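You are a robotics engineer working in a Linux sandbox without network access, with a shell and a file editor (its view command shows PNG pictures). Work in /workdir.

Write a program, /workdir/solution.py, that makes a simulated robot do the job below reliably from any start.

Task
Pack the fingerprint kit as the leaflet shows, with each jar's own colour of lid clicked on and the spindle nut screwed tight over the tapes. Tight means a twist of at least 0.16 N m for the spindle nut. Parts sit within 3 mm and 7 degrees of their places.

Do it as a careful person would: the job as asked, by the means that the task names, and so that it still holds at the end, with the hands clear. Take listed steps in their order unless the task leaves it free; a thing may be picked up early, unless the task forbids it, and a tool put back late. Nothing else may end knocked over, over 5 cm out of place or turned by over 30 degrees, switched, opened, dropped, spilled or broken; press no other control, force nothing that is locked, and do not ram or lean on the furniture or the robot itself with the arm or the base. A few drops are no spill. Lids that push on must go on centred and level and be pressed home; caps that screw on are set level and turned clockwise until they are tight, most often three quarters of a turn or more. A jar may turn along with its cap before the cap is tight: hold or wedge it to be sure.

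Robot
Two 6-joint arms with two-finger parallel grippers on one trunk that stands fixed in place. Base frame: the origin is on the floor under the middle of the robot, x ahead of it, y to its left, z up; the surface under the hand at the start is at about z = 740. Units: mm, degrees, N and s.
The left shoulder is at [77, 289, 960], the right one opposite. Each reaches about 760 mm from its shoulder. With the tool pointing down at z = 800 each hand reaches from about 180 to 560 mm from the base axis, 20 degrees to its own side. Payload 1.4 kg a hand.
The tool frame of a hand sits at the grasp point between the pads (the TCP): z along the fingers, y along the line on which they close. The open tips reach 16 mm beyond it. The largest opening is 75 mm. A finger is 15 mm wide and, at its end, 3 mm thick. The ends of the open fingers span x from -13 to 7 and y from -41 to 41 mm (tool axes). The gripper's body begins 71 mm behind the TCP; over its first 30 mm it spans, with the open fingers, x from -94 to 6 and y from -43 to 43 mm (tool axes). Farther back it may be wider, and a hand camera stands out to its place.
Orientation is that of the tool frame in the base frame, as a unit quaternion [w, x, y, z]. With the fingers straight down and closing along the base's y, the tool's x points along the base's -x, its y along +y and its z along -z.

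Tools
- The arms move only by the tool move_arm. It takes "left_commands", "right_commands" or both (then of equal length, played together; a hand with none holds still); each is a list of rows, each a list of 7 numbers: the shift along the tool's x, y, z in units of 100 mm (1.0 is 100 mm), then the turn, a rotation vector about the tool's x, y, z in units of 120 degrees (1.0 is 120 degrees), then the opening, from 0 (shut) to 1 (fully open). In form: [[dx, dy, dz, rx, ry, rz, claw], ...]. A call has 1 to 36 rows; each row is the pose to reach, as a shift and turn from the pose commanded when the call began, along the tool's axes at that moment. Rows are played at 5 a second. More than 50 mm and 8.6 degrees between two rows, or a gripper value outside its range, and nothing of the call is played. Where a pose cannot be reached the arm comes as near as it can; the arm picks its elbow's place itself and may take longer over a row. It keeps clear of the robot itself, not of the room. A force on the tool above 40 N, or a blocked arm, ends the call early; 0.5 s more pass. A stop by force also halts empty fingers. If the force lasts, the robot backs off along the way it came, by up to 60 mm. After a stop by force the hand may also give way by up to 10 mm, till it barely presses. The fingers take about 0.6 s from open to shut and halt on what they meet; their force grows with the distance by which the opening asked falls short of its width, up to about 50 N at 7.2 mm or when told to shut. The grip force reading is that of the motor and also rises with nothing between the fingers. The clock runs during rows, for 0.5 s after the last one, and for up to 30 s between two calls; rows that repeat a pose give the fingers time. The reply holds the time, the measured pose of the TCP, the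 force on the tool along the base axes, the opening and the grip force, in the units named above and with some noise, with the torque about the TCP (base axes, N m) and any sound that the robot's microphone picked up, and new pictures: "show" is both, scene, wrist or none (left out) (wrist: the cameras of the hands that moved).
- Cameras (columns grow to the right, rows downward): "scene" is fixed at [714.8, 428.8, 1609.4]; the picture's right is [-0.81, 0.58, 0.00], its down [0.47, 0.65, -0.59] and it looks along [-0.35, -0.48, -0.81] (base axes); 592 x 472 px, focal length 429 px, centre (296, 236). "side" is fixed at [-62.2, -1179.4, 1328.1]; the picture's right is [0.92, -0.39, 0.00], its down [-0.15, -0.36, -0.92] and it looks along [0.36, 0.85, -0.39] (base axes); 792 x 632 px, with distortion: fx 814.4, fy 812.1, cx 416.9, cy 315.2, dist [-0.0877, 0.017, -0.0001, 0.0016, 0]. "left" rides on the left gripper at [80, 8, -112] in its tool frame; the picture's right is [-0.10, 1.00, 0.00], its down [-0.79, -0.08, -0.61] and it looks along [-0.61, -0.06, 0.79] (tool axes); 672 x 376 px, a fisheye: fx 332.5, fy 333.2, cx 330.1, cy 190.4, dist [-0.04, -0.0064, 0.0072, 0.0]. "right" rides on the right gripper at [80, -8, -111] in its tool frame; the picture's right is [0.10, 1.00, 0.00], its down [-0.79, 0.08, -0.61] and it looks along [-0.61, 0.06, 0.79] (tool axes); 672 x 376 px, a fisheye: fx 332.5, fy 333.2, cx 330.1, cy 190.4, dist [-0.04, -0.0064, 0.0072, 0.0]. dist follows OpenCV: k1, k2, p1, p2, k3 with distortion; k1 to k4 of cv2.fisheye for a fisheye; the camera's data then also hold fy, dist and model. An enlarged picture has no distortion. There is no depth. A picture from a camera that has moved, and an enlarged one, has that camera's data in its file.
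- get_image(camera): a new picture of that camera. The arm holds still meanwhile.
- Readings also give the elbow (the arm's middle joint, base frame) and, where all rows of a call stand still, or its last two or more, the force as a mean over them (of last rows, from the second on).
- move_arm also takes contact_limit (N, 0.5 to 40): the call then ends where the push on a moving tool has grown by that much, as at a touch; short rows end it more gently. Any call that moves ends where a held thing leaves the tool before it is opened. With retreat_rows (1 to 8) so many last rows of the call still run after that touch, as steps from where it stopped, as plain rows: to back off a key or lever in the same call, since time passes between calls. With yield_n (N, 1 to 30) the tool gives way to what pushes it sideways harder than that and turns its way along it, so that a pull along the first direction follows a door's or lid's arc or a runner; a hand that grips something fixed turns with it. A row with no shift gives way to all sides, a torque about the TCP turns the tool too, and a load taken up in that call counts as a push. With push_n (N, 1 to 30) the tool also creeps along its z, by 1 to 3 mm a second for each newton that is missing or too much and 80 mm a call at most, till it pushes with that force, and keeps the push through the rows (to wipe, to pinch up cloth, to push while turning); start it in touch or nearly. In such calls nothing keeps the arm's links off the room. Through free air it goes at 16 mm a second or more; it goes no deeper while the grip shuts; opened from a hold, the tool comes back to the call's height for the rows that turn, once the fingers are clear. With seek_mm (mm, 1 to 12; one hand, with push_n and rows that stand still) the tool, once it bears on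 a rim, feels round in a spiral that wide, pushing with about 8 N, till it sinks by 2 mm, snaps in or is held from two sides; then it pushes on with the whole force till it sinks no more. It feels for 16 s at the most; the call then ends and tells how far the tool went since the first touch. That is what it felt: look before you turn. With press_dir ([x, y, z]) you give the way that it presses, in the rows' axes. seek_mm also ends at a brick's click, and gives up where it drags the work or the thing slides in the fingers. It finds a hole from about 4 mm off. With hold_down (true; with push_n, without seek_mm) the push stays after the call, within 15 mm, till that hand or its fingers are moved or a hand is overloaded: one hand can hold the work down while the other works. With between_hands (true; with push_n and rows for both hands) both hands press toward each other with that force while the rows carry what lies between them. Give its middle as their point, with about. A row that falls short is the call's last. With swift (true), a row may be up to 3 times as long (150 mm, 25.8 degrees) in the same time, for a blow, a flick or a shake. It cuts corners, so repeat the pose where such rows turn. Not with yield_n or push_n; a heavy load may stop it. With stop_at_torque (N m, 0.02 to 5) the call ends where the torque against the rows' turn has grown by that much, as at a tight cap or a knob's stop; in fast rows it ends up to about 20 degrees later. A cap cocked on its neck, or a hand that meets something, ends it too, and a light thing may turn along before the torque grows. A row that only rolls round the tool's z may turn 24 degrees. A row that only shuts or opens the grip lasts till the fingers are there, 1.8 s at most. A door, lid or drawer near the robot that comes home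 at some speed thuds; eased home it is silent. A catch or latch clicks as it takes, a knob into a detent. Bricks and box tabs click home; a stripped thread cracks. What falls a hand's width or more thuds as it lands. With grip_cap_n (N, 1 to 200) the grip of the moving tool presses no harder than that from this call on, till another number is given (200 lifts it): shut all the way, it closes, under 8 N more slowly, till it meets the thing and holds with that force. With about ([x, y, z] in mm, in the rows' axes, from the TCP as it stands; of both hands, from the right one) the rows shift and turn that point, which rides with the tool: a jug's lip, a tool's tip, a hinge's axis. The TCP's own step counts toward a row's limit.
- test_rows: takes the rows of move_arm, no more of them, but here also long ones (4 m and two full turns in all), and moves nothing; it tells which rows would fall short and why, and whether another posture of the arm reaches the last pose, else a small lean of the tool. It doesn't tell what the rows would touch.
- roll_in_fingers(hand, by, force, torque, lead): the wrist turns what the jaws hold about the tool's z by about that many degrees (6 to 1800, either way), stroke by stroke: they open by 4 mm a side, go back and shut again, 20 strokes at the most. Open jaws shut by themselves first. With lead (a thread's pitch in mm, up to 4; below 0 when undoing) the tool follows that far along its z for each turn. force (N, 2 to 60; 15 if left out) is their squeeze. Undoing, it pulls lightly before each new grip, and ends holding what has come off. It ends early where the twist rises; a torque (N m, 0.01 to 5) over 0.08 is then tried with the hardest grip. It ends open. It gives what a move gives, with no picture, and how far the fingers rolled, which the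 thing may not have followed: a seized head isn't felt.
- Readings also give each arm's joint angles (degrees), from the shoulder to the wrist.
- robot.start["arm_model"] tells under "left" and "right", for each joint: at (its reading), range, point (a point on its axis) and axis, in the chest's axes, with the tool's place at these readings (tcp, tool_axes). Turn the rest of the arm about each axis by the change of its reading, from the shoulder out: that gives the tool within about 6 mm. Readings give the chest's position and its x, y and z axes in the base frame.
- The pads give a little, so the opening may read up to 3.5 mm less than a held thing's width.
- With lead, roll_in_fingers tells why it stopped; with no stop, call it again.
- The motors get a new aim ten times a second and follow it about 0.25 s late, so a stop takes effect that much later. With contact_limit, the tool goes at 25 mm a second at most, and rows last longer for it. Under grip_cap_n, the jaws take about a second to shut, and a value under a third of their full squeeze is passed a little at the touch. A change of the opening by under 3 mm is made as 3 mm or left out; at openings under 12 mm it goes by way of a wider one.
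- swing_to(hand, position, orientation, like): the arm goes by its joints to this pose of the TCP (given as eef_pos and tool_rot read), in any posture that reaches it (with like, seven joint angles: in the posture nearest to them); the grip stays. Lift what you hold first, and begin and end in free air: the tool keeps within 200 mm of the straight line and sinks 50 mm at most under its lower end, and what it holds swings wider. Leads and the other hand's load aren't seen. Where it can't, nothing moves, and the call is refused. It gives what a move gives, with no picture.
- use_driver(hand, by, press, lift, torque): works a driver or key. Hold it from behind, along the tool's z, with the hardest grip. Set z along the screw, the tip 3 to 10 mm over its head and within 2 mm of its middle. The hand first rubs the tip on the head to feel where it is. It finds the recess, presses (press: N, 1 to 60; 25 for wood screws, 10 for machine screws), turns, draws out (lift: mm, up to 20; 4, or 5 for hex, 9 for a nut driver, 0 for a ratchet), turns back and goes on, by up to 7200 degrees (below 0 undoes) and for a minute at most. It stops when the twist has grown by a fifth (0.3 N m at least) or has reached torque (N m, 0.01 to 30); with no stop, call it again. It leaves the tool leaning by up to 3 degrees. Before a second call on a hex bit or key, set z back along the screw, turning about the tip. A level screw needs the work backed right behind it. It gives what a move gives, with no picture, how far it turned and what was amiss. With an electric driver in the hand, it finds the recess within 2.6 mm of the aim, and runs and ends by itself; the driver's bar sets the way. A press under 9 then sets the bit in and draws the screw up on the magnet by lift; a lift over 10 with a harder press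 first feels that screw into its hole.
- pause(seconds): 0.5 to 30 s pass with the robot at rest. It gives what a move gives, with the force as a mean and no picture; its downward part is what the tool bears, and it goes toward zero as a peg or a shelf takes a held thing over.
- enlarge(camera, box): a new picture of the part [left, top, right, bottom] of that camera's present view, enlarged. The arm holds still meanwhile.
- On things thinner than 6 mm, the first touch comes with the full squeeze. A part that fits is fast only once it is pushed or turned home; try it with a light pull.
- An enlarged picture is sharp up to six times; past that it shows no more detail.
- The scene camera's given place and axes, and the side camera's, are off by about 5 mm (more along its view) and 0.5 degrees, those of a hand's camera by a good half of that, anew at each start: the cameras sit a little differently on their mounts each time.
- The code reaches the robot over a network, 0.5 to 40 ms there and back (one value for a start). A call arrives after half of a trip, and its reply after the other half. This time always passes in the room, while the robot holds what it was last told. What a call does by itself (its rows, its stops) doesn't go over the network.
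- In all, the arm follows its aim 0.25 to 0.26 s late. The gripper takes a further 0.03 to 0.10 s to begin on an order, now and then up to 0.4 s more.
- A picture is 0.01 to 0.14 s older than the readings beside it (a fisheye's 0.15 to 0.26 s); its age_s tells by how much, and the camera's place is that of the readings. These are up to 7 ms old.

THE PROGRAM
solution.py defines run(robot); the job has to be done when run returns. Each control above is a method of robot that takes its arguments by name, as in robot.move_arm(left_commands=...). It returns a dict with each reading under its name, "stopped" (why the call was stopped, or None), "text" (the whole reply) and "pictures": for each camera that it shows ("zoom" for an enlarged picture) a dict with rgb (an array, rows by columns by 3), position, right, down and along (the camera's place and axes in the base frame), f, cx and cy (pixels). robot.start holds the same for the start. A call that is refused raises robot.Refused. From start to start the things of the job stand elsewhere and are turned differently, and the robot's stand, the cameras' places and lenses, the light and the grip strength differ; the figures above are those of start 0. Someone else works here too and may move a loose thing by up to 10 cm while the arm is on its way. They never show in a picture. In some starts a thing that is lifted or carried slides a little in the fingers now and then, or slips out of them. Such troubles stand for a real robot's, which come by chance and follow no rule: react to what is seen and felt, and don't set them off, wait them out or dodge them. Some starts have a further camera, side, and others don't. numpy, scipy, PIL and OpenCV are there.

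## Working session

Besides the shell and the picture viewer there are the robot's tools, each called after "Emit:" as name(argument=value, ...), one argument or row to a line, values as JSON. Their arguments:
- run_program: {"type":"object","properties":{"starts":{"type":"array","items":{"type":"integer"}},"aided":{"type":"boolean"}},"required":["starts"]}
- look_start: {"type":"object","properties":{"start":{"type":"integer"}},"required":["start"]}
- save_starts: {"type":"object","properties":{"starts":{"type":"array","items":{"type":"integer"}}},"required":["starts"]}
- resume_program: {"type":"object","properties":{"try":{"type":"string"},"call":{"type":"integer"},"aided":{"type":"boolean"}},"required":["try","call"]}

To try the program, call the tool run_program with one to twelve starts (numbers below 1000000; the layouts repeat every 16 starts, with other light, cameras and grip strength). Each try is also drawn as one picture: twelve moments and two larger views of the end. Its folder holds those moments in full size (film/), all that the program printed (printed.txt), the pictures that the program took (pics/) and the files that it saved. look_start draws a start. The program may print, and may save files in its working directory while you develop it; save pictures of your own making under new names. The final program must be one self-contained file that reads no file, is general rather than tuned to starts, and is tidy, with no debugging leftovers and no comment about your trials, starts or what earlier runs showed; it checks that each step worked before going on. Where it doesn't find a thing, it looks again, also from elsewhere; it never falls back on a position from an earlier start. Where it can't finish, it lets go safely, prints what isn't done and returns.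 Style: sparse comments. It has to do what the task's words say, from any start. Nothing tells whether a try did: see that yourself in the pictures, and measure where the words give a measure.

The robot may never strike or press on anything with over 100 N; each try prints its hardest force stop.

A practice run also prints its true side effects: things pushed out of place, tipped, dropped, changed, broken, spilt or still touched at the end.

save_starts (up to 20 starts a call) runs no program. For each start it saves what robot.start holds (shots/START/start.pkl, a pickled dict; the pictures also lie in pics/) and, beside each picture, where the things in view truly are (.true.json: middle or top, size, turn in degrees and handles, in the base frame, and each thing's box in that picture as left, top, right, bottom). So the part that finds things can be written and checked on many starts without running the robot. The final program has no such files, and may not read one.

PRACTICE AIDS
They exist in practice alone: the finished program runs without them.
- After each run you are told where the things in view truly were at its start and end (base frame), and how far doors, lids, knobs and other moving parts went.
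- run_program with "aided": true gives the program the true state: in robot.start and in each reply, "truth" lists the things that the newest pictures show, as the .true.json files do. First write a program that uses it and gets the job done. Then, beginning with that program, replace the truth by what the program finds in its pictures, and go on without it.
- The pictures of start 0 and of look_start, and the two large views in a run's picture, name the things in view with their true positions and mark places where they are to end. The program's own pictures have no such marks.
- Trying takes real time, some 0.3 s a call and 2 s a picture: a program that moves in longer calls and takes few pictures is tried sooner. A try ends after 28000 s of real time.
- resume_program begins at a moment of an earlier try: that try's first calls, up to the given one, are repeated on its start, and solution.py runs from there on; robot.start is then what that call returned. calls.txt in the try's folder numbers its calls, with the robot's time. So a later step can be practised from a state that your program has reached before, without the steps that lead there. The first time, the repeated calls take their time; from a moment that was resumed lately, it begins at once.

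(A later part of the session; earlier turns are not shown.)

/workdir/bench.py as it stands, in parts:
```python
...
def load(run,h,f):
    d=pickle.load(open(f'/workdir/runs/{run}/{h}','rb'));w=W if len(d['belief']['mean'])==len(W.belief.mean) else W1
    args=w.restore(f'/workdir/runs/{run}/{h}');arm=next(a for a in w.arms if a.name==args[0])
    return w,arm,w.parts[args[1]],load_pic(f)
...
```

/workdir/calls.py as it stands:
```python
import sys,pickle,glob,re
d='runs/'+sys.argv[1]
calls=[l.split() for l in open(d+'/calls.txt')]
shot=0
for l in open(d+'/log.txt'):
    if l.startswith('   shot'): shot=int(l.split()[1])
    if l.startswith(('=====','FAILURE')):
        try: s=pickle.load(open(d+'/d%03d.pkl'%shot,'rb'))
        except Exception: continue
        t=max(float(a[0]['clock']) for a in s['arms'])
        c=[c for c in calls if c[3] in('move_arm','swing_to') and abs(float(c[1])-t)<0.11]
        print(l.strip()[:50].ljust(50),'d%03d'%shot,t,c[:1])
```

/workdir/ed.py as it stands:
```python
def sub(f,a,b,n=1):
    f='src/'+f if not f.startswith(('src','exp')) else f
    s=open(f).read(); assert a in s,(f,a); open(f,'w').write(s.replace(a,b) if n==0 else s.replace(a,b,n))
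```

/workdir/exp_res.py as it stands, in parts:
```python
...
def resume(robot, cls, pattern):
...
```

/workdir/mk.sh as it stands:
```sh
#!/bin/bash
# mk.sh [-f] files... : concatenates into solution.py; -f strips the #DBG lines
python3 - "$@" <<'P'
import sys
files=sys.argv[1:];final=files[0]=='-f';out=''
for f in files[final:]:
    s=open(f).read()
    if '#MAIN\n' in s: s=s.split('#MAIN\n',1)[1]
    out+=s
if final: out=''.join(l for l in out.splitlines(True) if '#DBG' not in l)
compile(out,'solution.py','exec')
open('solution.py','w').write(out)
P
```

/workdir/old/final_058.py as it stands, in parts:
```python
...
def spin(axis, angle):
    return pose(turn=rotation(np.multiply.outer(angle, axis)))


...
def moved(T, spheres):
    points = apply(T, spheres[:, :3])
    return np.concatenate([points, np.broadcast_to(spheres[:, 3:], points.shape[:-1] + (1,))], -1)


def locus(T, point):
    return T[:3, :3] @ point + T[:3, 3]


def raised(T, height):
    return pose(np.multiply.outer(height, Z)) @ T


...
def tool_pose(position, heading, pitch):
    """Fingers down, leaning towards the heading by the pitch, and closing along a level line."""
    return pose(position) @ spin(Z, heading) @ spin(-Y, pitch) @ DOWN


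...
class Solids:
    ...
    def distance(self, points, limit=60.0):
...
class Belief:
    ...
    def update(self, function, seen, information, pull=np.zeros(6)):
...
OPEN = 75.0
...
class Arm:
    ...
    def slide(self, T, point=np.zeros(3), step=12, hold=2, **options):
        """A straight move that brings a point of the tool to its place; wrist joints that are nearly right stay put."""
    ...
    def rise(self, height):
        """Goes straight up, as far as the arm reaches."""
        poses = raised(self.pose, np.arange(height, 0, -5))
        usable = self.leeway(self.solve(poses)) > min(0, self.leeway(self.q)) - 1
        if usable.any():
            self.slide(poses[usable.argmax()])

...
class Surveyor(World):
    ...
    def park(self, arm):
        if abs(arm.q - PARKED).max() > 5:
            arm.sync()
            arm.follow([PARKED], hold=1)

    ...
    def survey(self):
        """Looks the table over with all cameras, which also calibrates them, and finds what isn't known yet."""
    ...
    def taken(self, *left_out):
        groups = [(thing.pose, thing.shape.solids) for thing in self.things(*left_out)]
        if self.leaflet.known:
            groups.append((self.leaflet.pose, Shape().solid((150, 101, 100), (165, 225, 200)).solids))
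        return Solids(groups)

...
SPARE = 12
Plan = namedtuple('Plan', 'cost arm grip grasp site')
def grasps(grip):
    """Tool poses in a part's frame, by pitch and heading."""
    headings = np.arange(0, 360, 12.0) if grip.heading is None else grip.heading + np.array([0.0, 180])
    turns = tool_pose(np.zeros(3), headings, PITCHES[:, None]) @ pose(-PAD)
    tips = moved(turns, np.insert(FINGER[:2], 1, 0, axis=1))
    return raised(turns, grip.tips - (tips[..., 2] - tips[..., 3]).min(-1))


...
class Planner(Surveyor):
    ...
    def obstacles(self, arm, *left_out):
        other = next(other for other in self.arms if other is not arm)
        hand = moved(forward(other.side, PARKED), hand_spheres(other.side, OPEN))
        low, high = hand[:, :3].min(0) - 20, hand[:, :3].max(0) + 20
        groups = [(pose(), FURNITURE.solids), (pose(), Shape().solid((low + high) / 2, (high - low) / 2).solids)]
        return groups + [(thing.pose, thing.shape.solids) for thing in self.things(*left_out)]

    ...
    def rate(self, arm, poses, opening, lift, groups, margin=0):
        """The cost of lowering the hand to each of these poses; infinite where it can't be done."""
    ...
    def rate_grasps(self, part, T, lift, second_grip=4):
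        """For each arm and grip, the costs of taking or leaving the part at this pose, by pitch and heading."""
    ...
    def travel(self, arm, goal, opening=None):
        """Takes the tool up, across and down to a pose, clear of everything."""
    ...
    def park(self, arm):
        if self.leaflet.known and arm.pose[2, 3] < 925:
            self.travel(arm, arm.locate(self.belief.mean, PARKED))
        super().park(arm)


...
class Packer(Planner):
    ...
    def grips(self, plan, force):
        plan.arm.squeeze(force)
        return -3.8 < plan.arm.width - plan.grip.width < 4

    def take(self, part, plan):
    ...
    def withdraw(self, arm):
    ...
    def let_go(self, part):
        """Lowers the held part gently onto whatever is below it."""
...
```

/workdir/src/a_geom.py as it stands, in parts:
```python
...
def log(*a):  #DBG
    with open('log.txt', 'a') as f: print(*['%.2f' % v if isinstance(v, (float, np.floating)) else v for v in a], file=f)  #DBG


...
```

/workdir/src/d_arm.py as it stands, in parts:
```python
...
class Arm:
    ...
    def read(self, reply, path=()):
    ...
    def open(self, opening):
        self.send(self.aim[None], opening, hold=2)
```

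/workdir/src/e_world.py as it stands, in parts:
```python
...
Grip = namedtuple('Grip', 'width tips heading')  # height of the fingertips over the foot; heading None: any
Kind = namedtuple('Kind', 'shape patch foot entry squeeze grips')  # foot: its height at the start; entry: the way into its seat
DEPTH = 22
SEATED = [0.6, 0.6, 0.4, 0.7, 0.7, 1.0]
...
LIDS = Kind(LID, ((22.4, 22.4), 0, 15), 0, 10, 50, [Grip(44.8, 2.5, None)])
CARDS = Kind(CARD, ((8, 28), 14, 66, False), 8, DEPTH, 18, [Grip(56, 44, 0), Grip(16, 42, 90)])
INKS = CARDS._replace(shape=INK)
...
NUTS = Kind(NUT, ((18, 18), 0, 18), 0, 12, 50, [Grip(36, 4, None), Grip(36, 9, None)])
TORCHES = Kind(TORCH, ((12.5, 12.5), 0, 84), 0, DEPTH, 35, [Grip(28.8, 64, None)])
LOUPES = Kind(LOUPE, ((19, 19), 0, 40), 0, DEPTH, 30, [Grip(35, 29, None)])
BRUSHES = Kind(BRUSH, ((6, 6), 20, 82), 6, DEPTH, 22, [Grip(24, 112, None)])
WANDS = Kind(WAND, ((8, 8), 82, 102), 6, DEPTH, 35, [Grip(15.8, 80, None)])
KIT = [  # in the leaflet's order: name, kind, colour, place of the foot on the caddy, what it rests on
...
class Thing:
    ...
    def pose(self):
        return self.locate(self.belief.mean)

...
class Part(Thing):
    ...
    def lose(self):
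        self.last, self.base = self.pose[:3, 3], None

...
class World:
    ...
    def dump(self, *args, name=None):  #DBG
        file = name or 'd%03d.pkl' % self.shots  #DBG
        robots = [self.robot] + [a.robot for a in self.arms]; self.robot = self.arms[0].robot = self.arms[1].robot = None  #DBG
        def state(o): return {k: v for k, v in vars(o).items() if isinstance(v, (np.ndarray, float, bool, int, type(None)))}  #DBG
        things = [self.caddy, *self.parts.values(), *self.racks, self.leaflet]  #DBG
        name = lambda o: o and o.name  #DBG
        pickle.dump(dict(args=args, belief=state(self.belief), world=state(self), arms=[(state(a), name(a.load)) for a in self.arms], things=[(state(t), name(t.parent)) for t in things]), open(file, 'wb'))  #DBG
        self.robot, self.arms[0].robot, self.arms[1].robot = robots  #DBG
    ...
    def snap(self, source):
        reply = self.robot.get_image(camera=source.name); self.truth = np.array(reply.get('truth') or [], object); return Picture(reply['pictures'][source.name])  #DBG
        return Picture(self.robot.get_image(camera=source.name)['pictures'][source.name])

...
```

View /workdir/runs/058_start204/film.png

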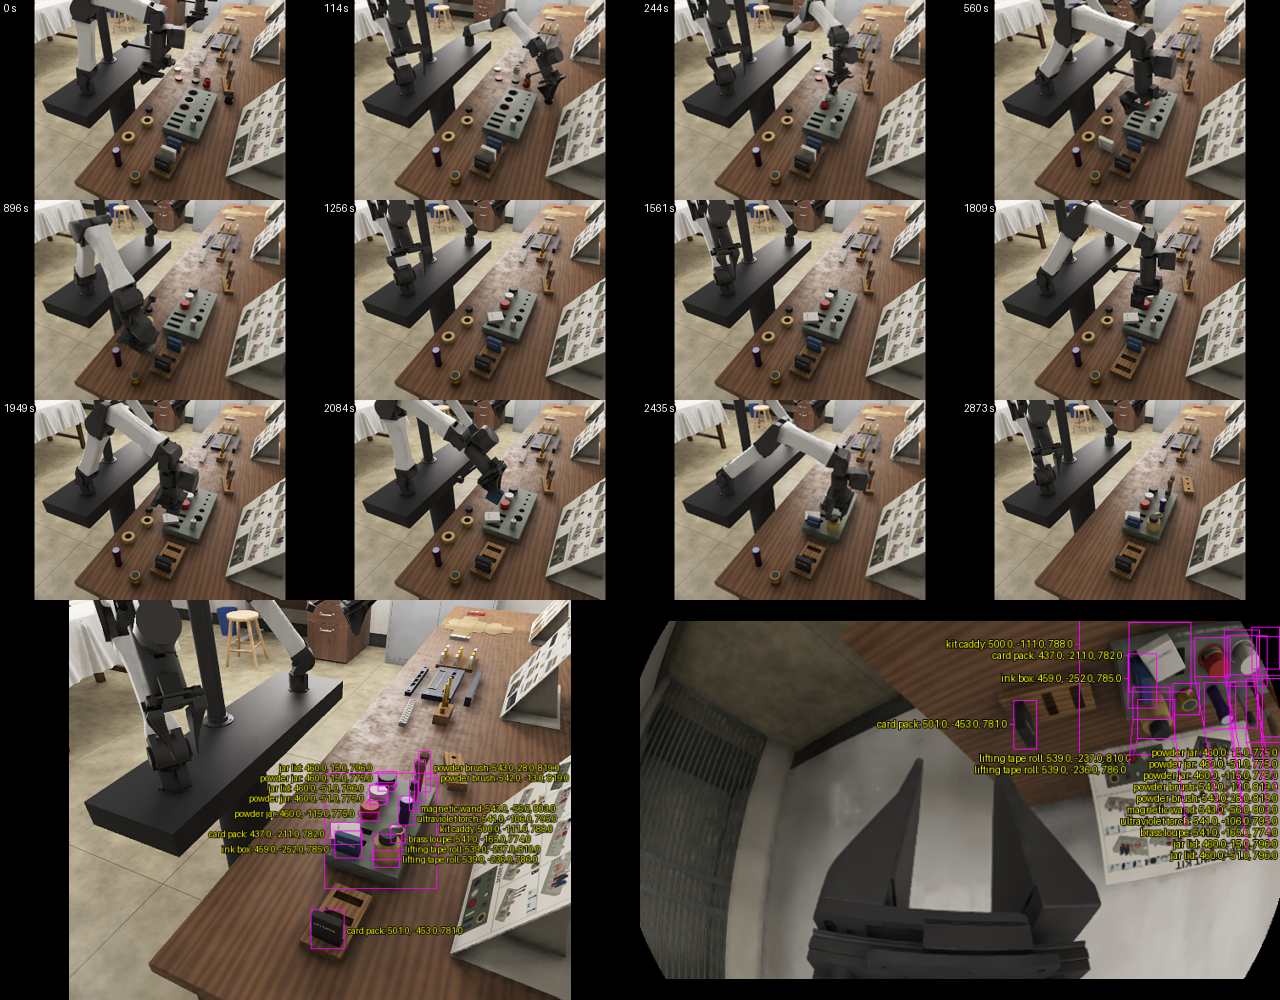

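```bash
cd /workdir && awk '$2>330 && $2<470' runs/058_start204/calls.txt | awk '{printf "%s:%s:%s ", $1,$2,$4}' | fold -w 200 | head -30; ls runs/058_start204/pics | grep png | sed -n 95,190p | tr '\n' ' '; cat t62.py; cat offl.py; cat exp_res.py exp_swiv.py
```

```text
198:335.2:move_arm 199:335.3:get_image 200:337.2:move_arm 201:337.2:get_image 202:338.9:move_arm 203:340.0:move_arm 204:340.7:swing_to 205:342.3:move_arm 206:344.2:move_arm 207:344.9:swing_to 208:346.
4:move_arm 209:347.9:move_arm 210:349.4:move_arm 211:350.9:move_arm 212:352.7:move_arm 213:354.8:move_arm 214:355.8:swing_to 215:361.6:move_arm 216:361.6:get_image 217:363.5:move_arm 218:363.5:get_ima
ge 219:365.5:move_arm 220:367.4:move_arm 221:369.4:move_arm 222:369.4:get_image 223:369.6:enlarge 224:369.8:enlarge 225:372.1:swing_to 226:374.3:move_arm 227:375.0:swing_to 228:375.7:swing_to 229:376.
9:move_arm 230:378.2:move_arm 231:380.7:move_arm 232:381.4:swing_to 233:384.8:move_arm 234:384.8:get_image 235:384.8:get_image 236:384.8:enlarge 237:384.8:enlarge 238:384.8:enlarge 239:384.8:enlarge 2
40:387.0:swing_to 241:389.3:move_arm 242:389.3:get_image 243:392.3:move_arm 244:392.3:get_image 245:395.4:move_arm 246:395.4:get_image 247:399.8:move_arm 248:399.8:get_image 249:406.3:move_arm 250:406
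.3:get_image 251:409.7:move_arm 252:409.7:get_image 253:413.6:move_arm 254:413.6:get_image 255:417.7:move_arm 256:417.7:get_image 257:418.8:swing_to 258:420.7:move_arm 259:421.4:swing_to 260:424.5:mov
e_arm 261:424.5:get_image 262:427.3:move_arm 263:427.3:get_image 264:430.3:move_arm 265:430.3:get_image 266:434.2:move_arm 267:434.2:get_image 268:440.8:move_arm 269:440.8:get_image 270:444.4:move_arm
 271:444.5:get_image 272:448.5:move_arm 273:448.5:get_image 274:452.7:move_arm 275:452.7:get_image 276:454.1:swing_to 277:456.8:move_arm 278:461.4:swing_to 279:464.6:move_arm 280:464.6:get_image 281:4
64.9:enlarge 282:465.0:enlarge 283:467.5:move_arm 284:467.5:get_image 285:467.8:enlarge 286:467.9:enlarge 1138_right.png 1141_right.png 1142_zoom.png 1143_zoom.png 1145_right.png 1149_right.png 114_left.png 1152_right.png 1154_right.png 115_zoom.png 1160_scene.png 1161_side.png 1162_zoom.png 1163_zoom.png 1164_zoom.png 1165_zoom.png 1166_right.png 1169_right.png 116_zoom.png 1170_zoom.png 1171_zoom.png 1173_right.png 1179_scene.png 1180_side.png 1181_zoom.png 1182_zoom.png 1183_zoom.png 1184_zoom.png 1185_right.png 1188_right.png 1189_zoom.png 118_left.png 1190_zoom.png 1192_right.png 1196_right.png 1199_right.png 1200_zoom.png 1201_zoom.png 1203_right.png 1204_zoom.png 1205_zoom.png 1209_right.png 1212_right.png 1214_right.png 1220_scene.png 1221_side.png 1222_zoom.png 1223_zoom.png 1224_zoom.png 1225_zoom.png 1226_right.png 1229_right.png 1230_zoom.png 1231_zoom.png 1233_right.png 1251_scene.png 1252_side.png 1253_zoom.png 1254_zoom.png 1255_zoom.png 1256_zoom.png 1257_right.png 125_left.png 1260_right.png 1261_zoom.png 1262_zoom.png 1264_right.png 1268_right.png 1271_right.png 1273_right.png 1280_right.png 1283_right.png 1285_right.png 1291_scene.png 1292_side.png 1293_zoom.png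 1294_zoom.png 1295_zoom.png 1296_zoom.png 1297_right.png 129_left.png 1300_right.png 1301_zoom.png 1302_zoom.png 1304_right.png 1310_scene.png 1311_side.png 1312_zoom.png 1313_zoom.png 1314_zoom.png 1315_zoom.png 1316_right.png 1319_right.png 131_left.png 1320_zoom.png 1321_zoom.png import glob,re
n=0;seen=set()
for f in sorted(glob.glob('runs/0[345]*_start*/log.txt')):
    L=open(f).read().split('\n')
    if not any('===== wand' in l or '===== torch' in l for l in L) or 'resume' in L[0]: continue
    n+=1;part='';prev=[];k=0
    for i,l in enumerate(L):
        if l.startswith('====='): part=' '.join(l.split()[1:-1])
        if l.startswith('  gripped'): k+=1
        if 'held thing left' in l or (l.startswith('FAILURE') and 'slipped' in l and not any('held thing left' in x for x in L[max(0,i-25):i])):
            print(f[5:17],'%-12s'%part,'grip#',k,'after:',prev[-1][:22].strip(),'|',re.findall(r'row \d+',l)[:1],'thud' in l)
        if l.startswith(('  gripped','  travel','  crept','  align','    lower','  RIM','  bring','  entered')): prev.append(l)
print(n,'runs')
import sys; sys.path.insert(0,'/workdir/src')
from h_job import *
import a_geom, e_world, d_arm, f_survey, g_plan, h_job, json, glob
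from PIL import Image
def plog(*a): print(*['%.2f' % v if isinstance(v, (float, np.floating)) else v for v in a])
def verbose(on=True):
    for m in (a_geom, e_world, d_arm, f_survey, g_plan, h_job): m.log = plog if on else (lambda *a: 0)
class R:
    class Refused(Exception): pass
    def __init__(s, n): s.start = pickle.load(open(f'/workdir/shots/{n}/start.pkl', 'rb'))
def load_pic(f):
    d = json.load(open(f[:-4] + '.json')); d['rgb'] = np.array(Image.open(f).convert('RGB')); return Picture(d)
def pics(run): return sorted(glob.glob(f'/workdir/runs/{run}/pics/*.png'))
def world(run, dump, cls=None):
    r = R(0); side = any('side' in f for f in pics(run))
    if not side: r.start['pictures'].pop('side')
    w = (cls or Packer)(r); w.args = w.restore(f'/workdir/runs/{run}/{dump}')
    World.save = lambda s, source, picture: cv2.imwrite('/workdir/v/o.png', picture.drawn) if hasattr(picture, 'drawn') else 0
    verbose(); return w
#MAIN


def resume(robot, cls, pattern):
    import glob
    start = dict(robot.start); start['pictures'] = {}
    for name in ('scene', 'side', 'left', 'right'):
        try: start['pictures'][name] = robot.get_image(camera=name)['pictures'][name]
        except robot.Refused: pass
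    class R:
        def __getattr__(s, k): return getattr(robot, k)
    r = R(); r.start = start
    w = cls(r)
    here = np.r_[start['left_eef_pos'], start['right_eef_pos']]
    best = None
    for f in glob.glob('/workdir/runs/' + pattern):
        d = pickle.load(open(f, 'rb'))
        e = norm(np.concatenate([forward(s, a[0]['q'])[:3, 3] for s, a in zip((1, -1), d['arms'])]) - here) + abs(max(float(a[0].get('clock', 0)) for a in d['arms']) - start['clock'])
        if best is None or e < best[0]: best = e, f
    log('===== resume', best)
    return w, w.restore(best[1])
#MAIN


def run(robot):
    packer, _ = resume(robot, Packer, '055_start189/h068.pkl')
    packer.restore('/workdir/runs/055_start189/d056.pkl')
    part = packer.parts['black lid']
    way = packer.plan(part)
    packer.restore('/workdir/runs/055_start189/h068.pkl')
    packer.way, packer.setbacks, packer.unsure = way, 0, False
    packer.check_load(packer.carrier, True)
    print(packer.attempt(packer.pack, part, 12))
```

```bash
cd /workdir && python3 - <<'EOF'
import cv2, numpy as np, glob
d='runs/058_start204/pics/'
fs=[f for n in (218,222,223,236,237,260+1,263,265,275,280,281,284) for f in glob.glob(d+'%03d_*.png'%n)]
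print(fs)
ims=[cv2.resize(cv2.imread(f),(532,300)) if 'right' in f or 'left' in f else cv2.resize(cv2.imread(f),(532,300)) for f in fs]
for im,f in zip(ims,fs): cv2.putText(im,f.split('/')[-1],(5,20),0,0.6,(0,255,255),2)
while len(ims)%3: ims.append(np.zeros_like(ims[0]))
cv2.imwrite('v/m.png',np.vstack([np.hstack(ims[i:i+3]) for i in range(0,len(ims),3)]))
EOF
```

```text
['runs/058_start204/pics/218_right.png', 'runs/058_start204/pics/222_zoom.png', 'runs/058_start204/pics/281_left.png']
```

View /workdir/v/m.png

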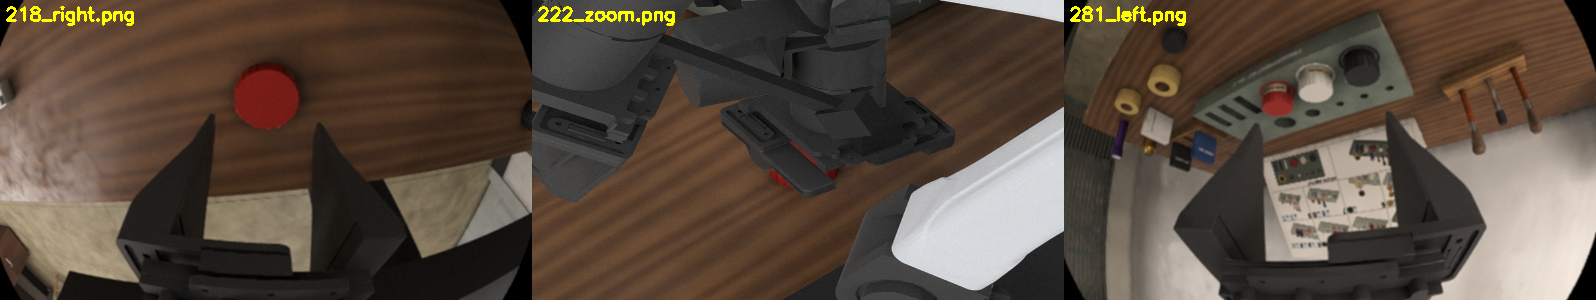

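```bash
cd /workdir && cat > mp.py <<'EOF'
# mp.py RUN lo hi [cols] : montage of the program's pictures numbered lo..hi
import cv2, numpy as np, glob, sys
run,lo,hi=sys.argv[1],int(sys.argv[2]),int(sys.argv[3]);cols=int(sys.argv[4]) if len(sys.argv)>4 else 4
fs=sorted((int(f.split('/')[-1].split('_')[0]),f) for f in glob.glob('runs/%s/pics/*.png'%run))
fs=[f for n,f in fs if lo<=n<=hi]
W=1600//cols;H=W*5//8
ims=[]
for f in fs:
    im=cv2.imread(f);s=min(W/im.shape[1],H/im.shape[0]);im=cv2.resize((255*(im/255)**0.75).astype(np.uint8),None,fx=s,fy=s,interpolation=cv2.INTER_AREA)
    c=np.zeros((H,W,3),np.uint8);c[:im.shape[0],:im.shape[1]]=im[:H,:W];cv2.putText(c,f.split('/')[-1][:-4],(5,16),0,0.5,(0,255,255),1);ims.append(c)
while len(ims)%cols: ims.append(np.zeros_like(ims[0]))
cv2.imwrite('v/m.png',np.vstack([np.hstack(ims[i:i+cols]) for i in range(0,len(ims),cols)]));print(len(fs))
EOF
python3 mp.py 058_start204_ 0 0 2>/dev/null; python3 mp.py 058_start204 245 272 4
```

```text
9
```

View /workdir/v/m.png

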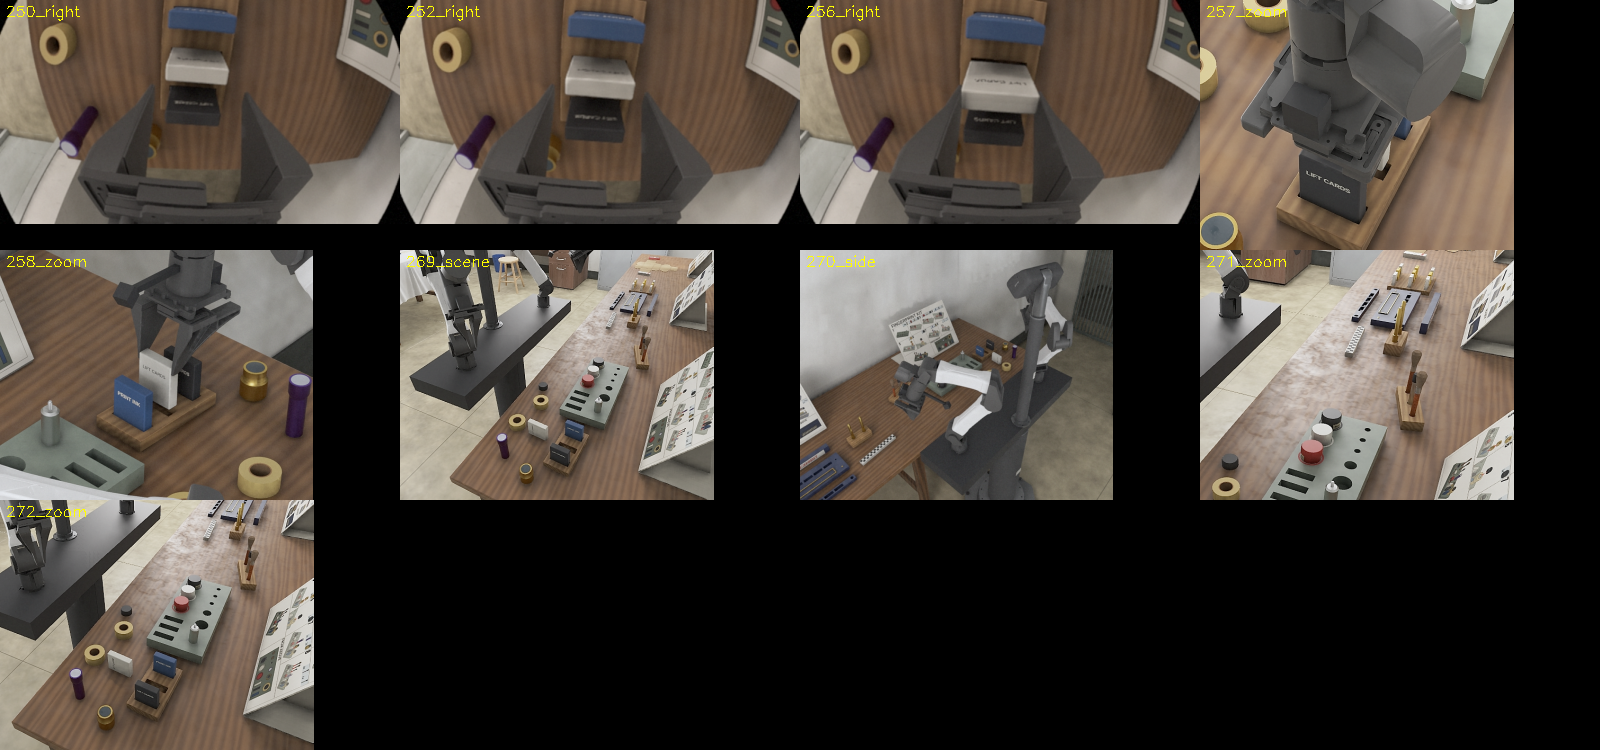

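```bash
cd /workdir && python3 t62.py; cat t61.py; sed -n 1,140p src/a_geom.py
```

```text
043_start142 black cards  grip# 8 after: travel right [ 375.0 | ['row 6'] False
049_start144 lower tape   grip# 10 after: gripped 53.00 | ['row 6'] False
049_start151 black jar    grip# 1 after: gripped 40.60 | ['row 6'] False
049_start151 torch        grip# 26 after: gripped 28.20 | ['row 6'] False
049_start151 loupe        grip# 28 after: travel right [329.02 | ['row 5'] True
050_start120 red jar      grip# 3 after: travel left [356.17 | ['row 6'] False
050_start121 red jar      grip# 3 after: gripped 41.00 | ['row 7'] False
050_start139 red jar      grip# 3 after: gripped 41.10 | ['row 7'] False
050_start142 white cards  grip# 7 after: gripped 55.50 | ['row 7'] False
050_start144 black lid    grip# 4 after: travel left [262.35 | ['row 8'] True
050_start151 upper tape   grip# 11 after: travel right [322.9 | ['row 11'] False
051_start156 lower tape   grip# 10 after: travel right [ 536.5 | ['row 18'] True
052_start161 loupe        grip# 26 after: gripped 35.30 | ['row 6'] False
052_start162 upper tape   grip# 11 after: gripped 53.20 | ['row 7'] False
057_start190 black cards  grip# 8 after: travel right [ 374.4 | ['row 7'] False
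057_start195 red jar      grip# 3 after: gripped 40.50 | ['row 7'] False
98 runs
from offl import *
import os,collections,re
rng=np.random.default_rng(int(sys.argv[1]))
rests={'flat':pose(8*Z)@spin(Y,90),'side':pose(28*Z)@spin(X,90),'torch':pose(11.9*Z)@spin(Y,88),'loupe':pose(19*Z)@spin(Y,90),'brush':pose(6*Z)@spin(Y,87.3),'wand':pose(6*Z)@spin(Y,88.7)}
cases=[('black cards','flat'),('black cards','side'),('torch','torch'),('loupe','loupe'),('inner brush','brush'),('wand','wand')]
res=collections.defaultdict(list)
for s in sys.argv[2:]:
    run='057_start'+s
    shots={};n=0
    for l in open(f'runs/{run}/log.txt'):
        if l.startswith('   shot'): n=int(l.split()[1])
        if l.startswith('====='): shots.setdefault(' '.join(l.split()[1:-1]),n)
    for name,rest in cases:
        w=world(run,'d%03d.pkl'%shots[name]);verbose(False);part=w.parts[name]
        a,b=part.pose[:3,3],w.seat(part)[:3,3]
        for k in range(2):
            while True:
                p=a+(b-a)*rng.uniform(0,0.5)+rng.normal(0,45,3);p[2]=TABLE
                T=pose(p)@spin(Z,rng.uniform(0,360))@rests[rest]
                pts=moved(T,part.shape.spheres)
                if (w.taken(part).distance(pts[:,:3])-pts[:,3]).min()>2 and p[0]>200: break
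            part.put(T,[1]*6);t=time.time()
            try: pl=w.plan(part);r=(round(pl.cost),pl.arm.name[0],round(np.degrees(np.arcsin(-pl.grasp[2,0]))),pl.site is not None)
            except Failure: r=None
            res[rest].append(r)
for k,v in res.items(): print(k,sum(r is not None for r in v),len(v),v)
"""Packs the fingerprint kit. Units are mm, degrees, N and s; poses are 4x4 matrices."""
from collections import namedtuple
from contextlib import suppress

import cv2
import numpy as np
from numpy.linalg import norm
from scipy.optimize import linear_sum_assignment
from scipy.spatial.transform import Rotation

TABLE, DECK = 740.0, 774.0
SIDES = {'left': 1, 'right': -1}
X, Y, Z = np.eye(3)


class Failure(Exception):
    pass
import time, pickle, os  #DBG
np.set_printoptions(suppress=True, precision=2, linewidth=220)  #DBG
def log(*a):  #DBG
    with open('log.txt', 'a') as f: print(*['%.2f' % v if isinstance(v, (float, np.floating)) else v for v in a], file=f)  #DBG


# ---------------------------------------------------------------- geometry

def unit(v):
    return v / np.maximum(norm(v, axis=-1, keepdims=True), 1e-9)


def rotation(vector):
    v = np.radians(vector)
    angle = norm(v, axis=-1)[..., None, None]
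    k = np.cross(np.eye(3), v[..., None, :])
    return np.eye(3) + np.sinc(angle / np.pi) * k + 0.5 * np.sinc(angle / (2 * np.pi)) ** 2 * (k @ k)


def pose(position=(0, 0, 0), turn=np.eye(3)):
    position = np.asarray(position, float)
    T = np.zeros(np.broadcast_shapes(position.shape[:-1], turn.shape[:-2]) + (4, 4))
    T[..., :3, :3], T[..., :3, 3], T[..., 3, 3] = turn, position, 1
    return T


def spin(axis, angle):
    return pose(turn=rotation(np.multiply.outer(angle, axis)))


def inverse(T):
    back = np.swapaxes(T[..., :3, :3], -1, -2)
    return pose(-(back @ T[..., :3, 3:])[..., 0], back)


def from_twist(d):
    return pose(d[..., :3], rotation(d[..., 3:]))


def to_twist(T):
    turn = Rotation.from_matrix(T[..., :3, :3].reshape(-1, 3, 3)).as_rotvec(degrees=True)
    return np.concatenate([T[..., :3, 3], turn.reshape(T.shape[:-2] + (3,))], -1)


def apply(T, points):
    return points @ np.swapaxes(T[..., :3, :3], -1, -2) + T[..., None, :3, 3]


def moved(T, spheres):
    points = apply(T, spheres[:, :3])
    return np.concatenate([points, np.broadcast_to(spheres[:, 3:], points.shape[:-1] + (1,))], -1)


def locus(T, point):
    return T[:3, :3] @ point + T[:3, 3]


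def raised(T, height):
    return pose(np.multiply.outer(height, Z)) @ T


def yaw_of(T):
    return np.degrees(np.arctan2(T[..., 1, 0], T[..., 0, 0]))


def lean_of(T):
    return np.degrees(np.arccos(np.clip(T[..., 2, 2], -1, 1)))


def wrap(angle, period=360):
    return (angle + period / 2) % period - period / 2


def circle(count):
    angle = (np.arange(count) + 0.5) * 2 * np.pi / count
    return np.stack([np.cos(angle), np.sin(angle), 0 * angle], -1)


def between(a, b, count):
    return np.add(a, np.multiply.outer((np.arange(count) + 0.5) / count, np.subtract(b, a)))


def easing(count):
    pace = np.cumsum(np.minimum(1, 0.4 * np.minimum(np.arange(count) + 1, count - np.arange(count))))
    return pace / pace[-1]


def grid(*axes):
    return np.stack(np.meshgrid(*axes, indexing='ij'), -1).reshape(-1, len(axes)).astype(float)


# ---------------------------------------------------------------- kinematics

DOWN = pose(turn=np.diag([-1.0, 1.0, -1.0]))
JOINT_POINTS = np.array([(0, 0, 0), (20, 0, 0), (20, 0, 264), (265, 0, 324), (265, 0, 250), (265, 0, 250)], float)
JOINT_ZERO = np.array([0, 0, 90, 90, 90, 0], float)
JOINT_LOW = np.array([-110, -60, 17, -87, 15, -117], float)
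JOINT_HIGH = np.array([110, 110, 165, 87, 165, 117], float)


def tool_pose(position, heading, pitch):
    """Fingers down, leaning towards the heading by the pitch, and closing along a level line."""
    return pose(position) @ spin(Z, heading) @ spin(-Y, pitch) @ DOWN


def shoulder(side):
    return np.array([60.0, 300.0 * side, 960.0])


def joint_axes(side):
    return np.array([-side * Z, Y, Y, Y, side * X, side * Z])


def links(side, q):
    """The frames of the six links, each at its joint, and that of the tool."""
    turns = rotation((q - JOINT_ZERO)[..., None] * joint_axes(side))
    frames, T = [], pose(shoulder(side))
    for i, offset in enumerate(np.diff(JOINT_POINTS, axis=0, prepend=0)):
        T = T @ pose(offset, turns[..., i, :, :])
        frames.append(T)
    return frames + [T @ pose([-44, 0, -166.3]) @ DOWN]
```

```bash
cd /workdir && cat t56.py; sed -n 140,209p src/a_geom.py; for s in 188 191 192 193 194 195 196 197 198 199 200; do echo -n "$s side=$(ls runs/057_start$s/pics | grep -c side) "; python3 calls.py 057_start$s | grep "white cards"; done; python3 - <<'EOF'
import json,glob
print(json.load(open(glob.glob('/workdir/shots/0/pics/*scene*.true.json')[0]))if 0 else open(glob.glob('/workdir/shots/0/pics/*scene*.true.json')[0]).read()[:900])
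EOF
```

```text
# replays surveys after failures: colour match at each part's seat
from offl import *
import re, multiprocessing as mp
def collect(pat):
    out=[]
    for d in sorted(glob.glob('/workdir/runs/'+pat)):
        L=open(d+'/log.txt').read().split('\n');calls=[l.split() for l in open(d+'/calls.txt') if l[0].isdigit()];n=0;cur=None;k=0
        files=sorted(glob.glob(d+'/pics/*.png'),key=lambda f:int(f.split('/')[-1].split('_')[0]));files=[f for f in files if '/000_' not in f];calls=list(zip([c for c in calls if c[3] in('get_image','enlarge')],files))
        for l in L:
            if l.startswith('FAILURE'): cur=[n,None]
            elif l.startswith('   shot'):
                n=int(l.split()[1]);t=float(l.split()[3])
                if cur and cur[1] is None: cur[1]=t
            elif l.startswith('  bring'): cur=None
            elif l.startswith('gone') and cur:
                fs=[f for c,f in calls if cur[1]-0.15<=float(c[1])<=t+0.5];k+=1
                if k<4: out.append((d.split('/')[-1],'d%03d.pkl'%cur[0],fs))
                cur=None
    return out
def one(item):
    run,dump,fs=item
    w=world(run,dump);verbose(False);views=[]
    for a in w.arms: a.q=PARKED.copy();a.width=75
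    for f in fs:
        pic=load_pic(f);name=f.split('_')[-1][:-4]
        if name in SIDES:
            arm=w.arms[name=='right'];q=backward(arm.side,pic.nominal@inverse(arm.eye));arm.play=arm.play_after(q-arm.q);arm.q=q;w.belief.fade(arm.wander,0,WANDER);src=arm
        else: src=min(w.cameras,key=lambda c:norm(c.picture.nominal[:3,3]-pic.nominal[:3,3]))
        w.observe(src,pic,[w.caddy]);views.append(w.view(src,pic))
        if name in SIDES: arm.q=PARKED.copy()
    return run,dump,len(fs),[(p.name,p.done,p.known,p.patch.match(views,w.seat(p)[None])[0]) for p in w.parts.values()]
if __name__=='__main__':
    items=sum([collect(p) for p in sys.argv[1:]],[]);os.chdir('/tmp');print(len(items),flush=True)
    with mp.Pool(2) as p: R=p.map(one,items,1)
    pickle.dump(R,open('/workdir/v/t56.pkl','wb'))
    for i,row in enumerate(KIT):
        print(row[0].ljust(12),'in:',np.sort([r[3][i][3] for r in R if r[3][i][1]])[:7],' out:',np.sort([r[3][i][3] for r in R if not r[3][i][1]])[-6:])

def forward(side, q):
    return links(side, q)[-1]


def jacobian(side, q):
    """Columns: the tool's shift and turn, in base axes, for one radian of each joint."""
    *frames, tool = links(side, q)
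    axes = np.array([T[:3, :3] @ axis for T, axis in zip(frames, joint_axes(side))])
    return np.vstack([np.cross(axes, tool[:3, 3] - np.array(frames)[:, :3, 3]).T, axes.T])


def backward(side, T):
    """Joint angles for tool poses; NaN where the arm is too short."""
    wrist = T[..., :3, 3] - 166.3 * T[..., :3, 2] - 44 * T[..., :3, 0] - shoulder(side)
    swing = np.arctan2(wrist[..., 1], wrist[..., 0])
    R = spin(-Z, np.degrees(swing)) @ T @ DOWN
    tip = np.arctan2(R[..., 0, 2], R[..., 2, 2])
    out = np.hypot(wrist[..., 0], wrist[..., 1]) - 20 + 74 * np.sin(tip)
    up = wrist[..., 2] + 74 * np.cos(tip)
    upper, lower = 264, np.hypot(245, 60)
    cosine = (out ** 2 + up ** 2 - upper ** 2 - lower ** 2) / (2 * upper * lower)
    bend = np.arccos(np.where(abs(cosine) <= 1, cosine, np.nan))
    q2 = np.arctan2(out, up) - np.arctan2(lower * np.sin(bend), upper + lower * np.cos(bend))
    q3 = bend + np.arctan2(60, 245)
    q5 = np.pi / 2 - side * np.arcsin(np.clip(R[..., 1, 2], -1, 1))
    q6 = side * np.arctan2(R[..., 1, 0], R[..., 1, 1])
    return np.degrees(np.stack([-side * swing, q2, q3, tip - q2 - q3 + np.pi, q5, q6], -1))


def slack(q):
    """Degrees to the nearest joint limit; negative where the pose is out of reach."""
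    return np.nan_to_num(np.minimum(q - JOINT_LOW, JOINT_HIGH - q).min(-1), nan=-99)


# ---------------------------------------------------------------- pictures

class Picture:
    def __init__(self, data):
        self.rgb = data['rgb']
        self.size = np.array(self.rgb.shape[1::-1])
        u, _, vt = np.linalg.svd(np.array([data['right'], data['down'], data['along']], float).T)
        self.nominal = pose(data['position'], u @ vt)
        self.focal = np.array([data['f'], data.get('fy', data['f'])], float)
        self.centre = np.array([data['cx'], data['cy']]) - 0.5
        self.fisheye = data.get('model') == 'fisheye'
        self.dist = np.resize(np.r_[data.get('dist', []), np.zeros(5)], 5)
        self.linear = cv2.GaussianBlur((self.rgb.astype(np.float32) / 100) ** 1.8, (0, 0), 0.7)

    def project(self, points):
        xy, depth, k = points[..., :2], points[..., 2:], self.dist
        if self.fisheye:
            angle = np.arctan2(norm(xy, axis=-1, keepdims=True), depth)
            m = unit(xy) * angle * np.polyval([k[3], k[2], k[1], k[0], 1], angle ** 2)
        else:
            m = np.clip(xy / np.maximum(depth, 1e-3), -3, 3)
            r2 = np.minimum((m ** 2).sum(-1, keepdims=True), 1.5)
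            skew = 2 * m * (m @ k[[3, 2]])[..., None] + r2 * k[[3, 2]]
            m = m * np.polyval([k[4], k[1], k[0], 1], r2) + skew
        return m * self.focal + self.centre

    def holds(self, pixels, margin=3):
        return ((pixels > margin) & (pixels < self.size - 1 - margin)).all(-1)


def sample(image, pixels):
    flat = pixels.reshape(-1, 2).astype(np.float32)
    rows = np.resize(flat, (len(flat) // 1024 + 1, 1024, 2))
    values = cv2.remap(image, rows, None, cv2.INTER_LINEAR, borderMode=cv2.BORDER_REPLICATE)
    return values.reshape((-1,) + image.shape[2:])[:len(flat)].reshape(pixels.shape[:-1] + image.shape[2:])
188 side=4 ===== white cards 69.37                            d073 340.4 [['196', '340.4', 's', 'move_arm']]
===== white cards 135.85                           d195 1057.7 [['577', '1057.7', 's', 'move_arm']]
191 side=4 ===== white cards 75.41                            d075 353.5 [['199', '353.5', 's', 'move_arm']]
===== white cards 153.02                           d179 1079.9 [['559', '1079.9', 's', 'move_arm']]
192 side=6 ===== white cards 66.34                            d069 334.1 [['184', '334.1', 's', 'move_arm']]
===== white cards 149.11                           d212 1175.5 [['653', '1175.5', 's', 'move_arm']]
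193 side=4 ===== white cards 64.62                            d069 342.4 [['195', '342.4', 's', 'move_arm']]
===== white cards 126.72                           d168 996.0 [['530', '996.0', 's', 'move_arm']]
194 side=4 ===== white cards 70.38                            d073 376.9 [['218', '376.9', 's', 'move_arm']]
===== white cards 128.40                           d170 1022.4 [['551', '1022.4', 's', 'move_arm']]
195 side=6 ===== white cards 101.56                           d108 482.7 [['263', '482.7', 's', 'move_arm']]
===== white cards 162.27                           d201 1161.3 [['596', '1161.3', 's', 'move_arm']]
196 side=4 ===== white cards 63.94                            d073 360.4 [['197', '360.4', 's', 'move_arm']]
===== white cards 122.86                           d173 1046.6 [['544', '1046.6', 's', 'move_arm']]
197 side=4 ===== white cards 90.11                            d081 435.5 [['246', '435.5', 's', 'move_arm']]
===== white cards 149.20                           d192 1172.3 [['642', '1172.3', 's', 'move_arm']]
198 side=4 ===== white cards 83.59                            d081 360.2 [['199', '360.2', 's', 'move_arm']]
===== white cards 148.49                           d165 1009.3 [['521', '1009.3', 's', 'move_arm']]
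199 side=6 ===== white cards 64.65                            d077 354.0 [['206', '354.0', 's', 'move_arm']]
===== white cards 120.52                           d180 1036.5 [['578', '1036.5', 's', 'move_arm']]
200 side=4 ===== white cards 65.34                            d079 365.0 [['211', '365.0', 's', 'move_arm']]
===== white cards 122.28                           d178 1075.7 [['562', '1075.7', 's', 'move_arm']]
{"time_s": 0.0, "things": [{"name": "kit caddy", "centre": [383.0, -36.0, 788.0], "size": [340.0, 160.0, 96.0], "yaw": 5.0, "tilt": 0, "foot_top_z": [740.0, 836.0], "box": [217, 202, 367, 320]}, {"name": "powder jar", "centre": [244.0, 143.0, 763.0], "size": [42.0, 42.0, 46.0], "yaw": -52.0, "tilt": 0, "foot_top_z": [740.0, 786.0], "box": [379, 262, 400, 286]}, {"name": "powder jar", "centre": [378.0, 354.0, 763.0], "size": [42.0, 42.0, 46.0], "yaw": -165.0, "tilt": 0, "foot_top_z": [740.0, 786.0], "box": [400, 370, 425, 397]}, {"name": "powder jar", "centre": [554.0, 276.0, 763.0], "size": [42.0, 42.0, 46.0], "yaw": 99.0, "tilt": 0, "foot_top_z": [740.0, 786.0], "box": [306, 391, 328, 419]}, {"name": "powder brush", "centre": [454.0, 245.0, 813.0], "size": [24.0, 24.0, 134.0], "yaw": -94.0, "tilt": 0, "foot_top_z": [746.0, 880.0], "box": [344, 333, 360, 364]}, {"name": "powder brush", "
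```

```bash
cd /workdir && python3 - <<'EOF'
from ed import sub
sub('e_world.py', "Kind = namedtuple('Kind', 'shape patch foot entry squeeze grips')  # foot: its height at the start; entry: the way into its seat\n",
 "# foot: its height at the start; entry: the way into its seat; rests: how it lies on a level top once it has fallen over\nKind = namedtuple('Kind', 'shape patch foot entry squeeze grips rests', defaults=[()])\n")
sub('e_world.py', "[Grip(56, 44, 0), Grip(16, 42, 90)])", "[Grip(56, 44, 0), Grip(16, 42, 90)],\n             [pose(8 * Z) @ spin(Y, 90), pose(28 * Z) @ spin(X, 90)])")
sub('e_world.py', "[Grip(28.8, 64, None)])", "[Grip(28.8, 64, None)], [pose(11.9 * Z) @ spin(Y, 88)])")
sub('e_world.py', "[Grip(35, 29, None)])", "[Grip(35, 29, None)], [pose(19 * Z) @ spin(Y, 90)])")
sub('e_world.py', "[Grip(24, 112, None)])", "[Grip(24, 112, None)], [pose(6 * Z) @ spin(Y, 87.3)])")
sub('e_world.py', "[Grip(15.8, 80, None)])", "[Grip(15.8, 80, None)], [pose(6 * Z) @ spin(Y, 88.7)])")
EOF
cat > exp_drop.py <<'EOF'
#MAIN


def topple(packer, part, grip_no, tilt, rng):
    """Takes a part and lets it fall over somewhere."""
    costs = packer.rate_grasps(part, part.pose, 0, 0)
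    grip = part.kind.grips[grip_no]
    arm = min(packer.arms, key=lambda arm: costs[arm, grip].min())
    poses = grasps(part, grip) if grasps.__code__.co_argcount == 2 else grasps(grip)
    pitch = np.degrees(np.arcsin(-poses[..., 2, 0]))
    cost = costs[arm, grip] + ((pitch + 10) / 5) ** 2
    plan = Plan(0, arm, grip, poses.reshape(-1, 4, 4)[cost.argmin()], None)
    packer.way, packer.setbacks = plan, 0
    packer.take(part, plan)
    local = part.local(packer.belief.mean)
    room = packer.taken(part).distance(packer.tabletop + 20 * Z, 100)
    spots = packer.tabletop[(room > 50) & (norm(packer.tabletop[:, :2] - part.pose[:2, 3], axis=1) < 260)]
    options = []
    for spot in spots[rng.permutation(len(spots))[:25]]:
        for heading in rng.uniform(-180, 180, 12):
            T = tool_pose(np.zeros(3), heading, pitch.ravel()[cost.argmin()] + tilt)
            low = moved(T @ local, part.shape.spheres)
            T = pose(spot - locus(T @ local, part.middle) * [1, 1, 0] + (6 - (low[:, 2] - low[:, 3]).min()) * Z) @ T
            c = packer.rate(arm, T[None], arm.width + SPARE, 60, packer.obstacles(arm, part), 2.5)[0]
            options.append((c + rng.uniform(0, 6), T))
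    c, T = min(options, key=lambda o: o[0])
    log('TOPPLE', part.name, c, T[:3, 3])
    packer.travel(arm, raised(T, 40))
    arm.slide(T)
    arm.open(OPEN)
    packer.robot.pause(seconds=1)
    arm.rise(80)
    part.lose(); arm.load = None
    part.fell = True


def run(robot):
    packer, _ = resume(robot, Packer, '057_start*/d*.pkl')
    rng = np.random.default_rng(int(robot.start['clock']))
    packer.unsure = False
    order = rng.permutation(3)
    jobs = [(name, *[(1, 60), (0, 40), (1, 60)][k]) for name, k in zip(('white cards', 'black cards', 'ink box'), order)] + [('torch', 0, 50), ('loupe', 0, 60), ('outer brush', 0, 50)]
    for name, grip_no, tilt in jobs:
        log('=====', name, 0)
        try:
            topple(packer, packer.parts[name], grip_no, tilt, rng)
        except Exception as e:
            log('FAILURE', name, __import__('traceback').format_exc())
            for arm in packer.arms: packer.withdraw(arm)
            if packer.carrier: packer.let_go(packer.parts[name])
            for arm in packer.arms: packer.withdraw(arm)
    for arm in packer.arms: packer.park(arm)
    packer.dump(name='dropped.pkl')
    def keep(views, shots):
        packer.dump(name='surveyed.pkl')
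        truth = {}
        for c in packer.cameras:
            packer.snap(c)
            truth.update({(t['name'], tuple(t['centre'])): t for t in packer.truth})
        for v in views: v.picture.linear = v.picture.drawn = None
        pickle.dump(([(vars(v) | {'picture': vars(v.picture)}) for v in views], list(truth.values())), open('views.pkl', 'wb'))
    packer.find_all = keep
    try: packer.survey()
    except Exception as e: print(e)
EOF
./mk.sh src/[a-h]*.py exp_res.py exp_drop.py
```

```text
(no output)
```

Emit:
resume_program(
  try="057_start193",
  call=195,
  aided=true,
)

```text
start 193: the program ran to its end; ended at 640 s after 167 calls; force stops 0; side effects: none; picture: runs/059_start193/film.png
truly, at the start (base frame, mm): kit caddy middle [485.0, 30.0, 788.0], turned -174.0 degrees; powder jar middle [376.0, 467.0, 763.0], turned 107.0 degrees; powder jar middle [466.0, 210.0, 763.0], turned 123.0 degrees; powder jar middle [324.0, 242.0, 763.0], turned -171.0 degrees; powder brush middle [546.0, 406.0, 813.0], turned -94.0 degrees; powder brush middle [539.0, 302.0, 813.0], turned -94.0 degrees; magnetic wand middle [542.0, 354.0, 797.0], turned -94.0 degrees; card pack middle [633.0, -242.0, 781.0], turned -86.0 degrees; card pack middle [636.0, -290.0, 781.0], turned -86.0 degrees; ink box middle [630.0, -194.0, 781.0], turned -86.0 degrees; ultraviolet torch middle [445.0, -321.0, 783.0], turned 72.0 degrees; brass loupe middle [473.0, -152.0, 762.0], turned -148.0 degrees; lifting tape roll middle [517.0, -280.0, 752.0], turned 11.0 degrees; lifting tape roll middle [296.0, -235.0, 752.0], turned 72.0 degrees; jar lid middle [700.0, 296.0, 747.0], turned 161.0 degrees; jar lid middle [405.0, 326.0, 747.0], turned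 49.0 degrees
truly, at the end (base frame, mm): kit caddy middle [486.0, 30.0, 788.0], turned -174.0 degrees; powder jar middle [606.0, 83.0, 775.0], turned 47.0 degrees; powder jar middle [541.0, 77.0, 775.0], turned 8.0 degrees; powder jar middle [476.0, 69.0, 775.0], turned 88.0 degrees; powder brush middle [606.0, 212.0, 749.0], turned -45.0 degrees; powder brush middle [539.0, 302.0, 813.0], turned -94.0 degrees; magnetic wand middle [543.0, 354.0, 797.0], turned -94.0 degrees; card pack middle [634.0, -242.0, 781.0], turned -86.0 degrees; card pack middle [637.0, -290.0, 781.0], turned -87.0 degrees; ink box middle [633.0, -195.0, 786.0], turned -87.0 degrees; ultraviolet torch middle [369.0, -222.0, 754.0], turned 113.0 degrees; brass loupe middle [413.0, -320.0, 759.0], turned 75.0 degrees; lifting tape roll middle [517.0, -280.0, 752.0], turned 11.0 degrees; lifting tape roll middle [291.0, -237.0, 752.0], turned 70.0 degrees; jar lid middle [606.0, 83.0, 796.0], turned 120.0 degrees; jar lid middle [541.0, 77.0, 796.0], turned 13.0 degrees
OpenCV(4.12.0) /io/opencv/modules/imgproc/src/imgwarp.cpp:694: error: (-215:Assertion failed) !ssize.empty() in function 'remapBilinear'
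```

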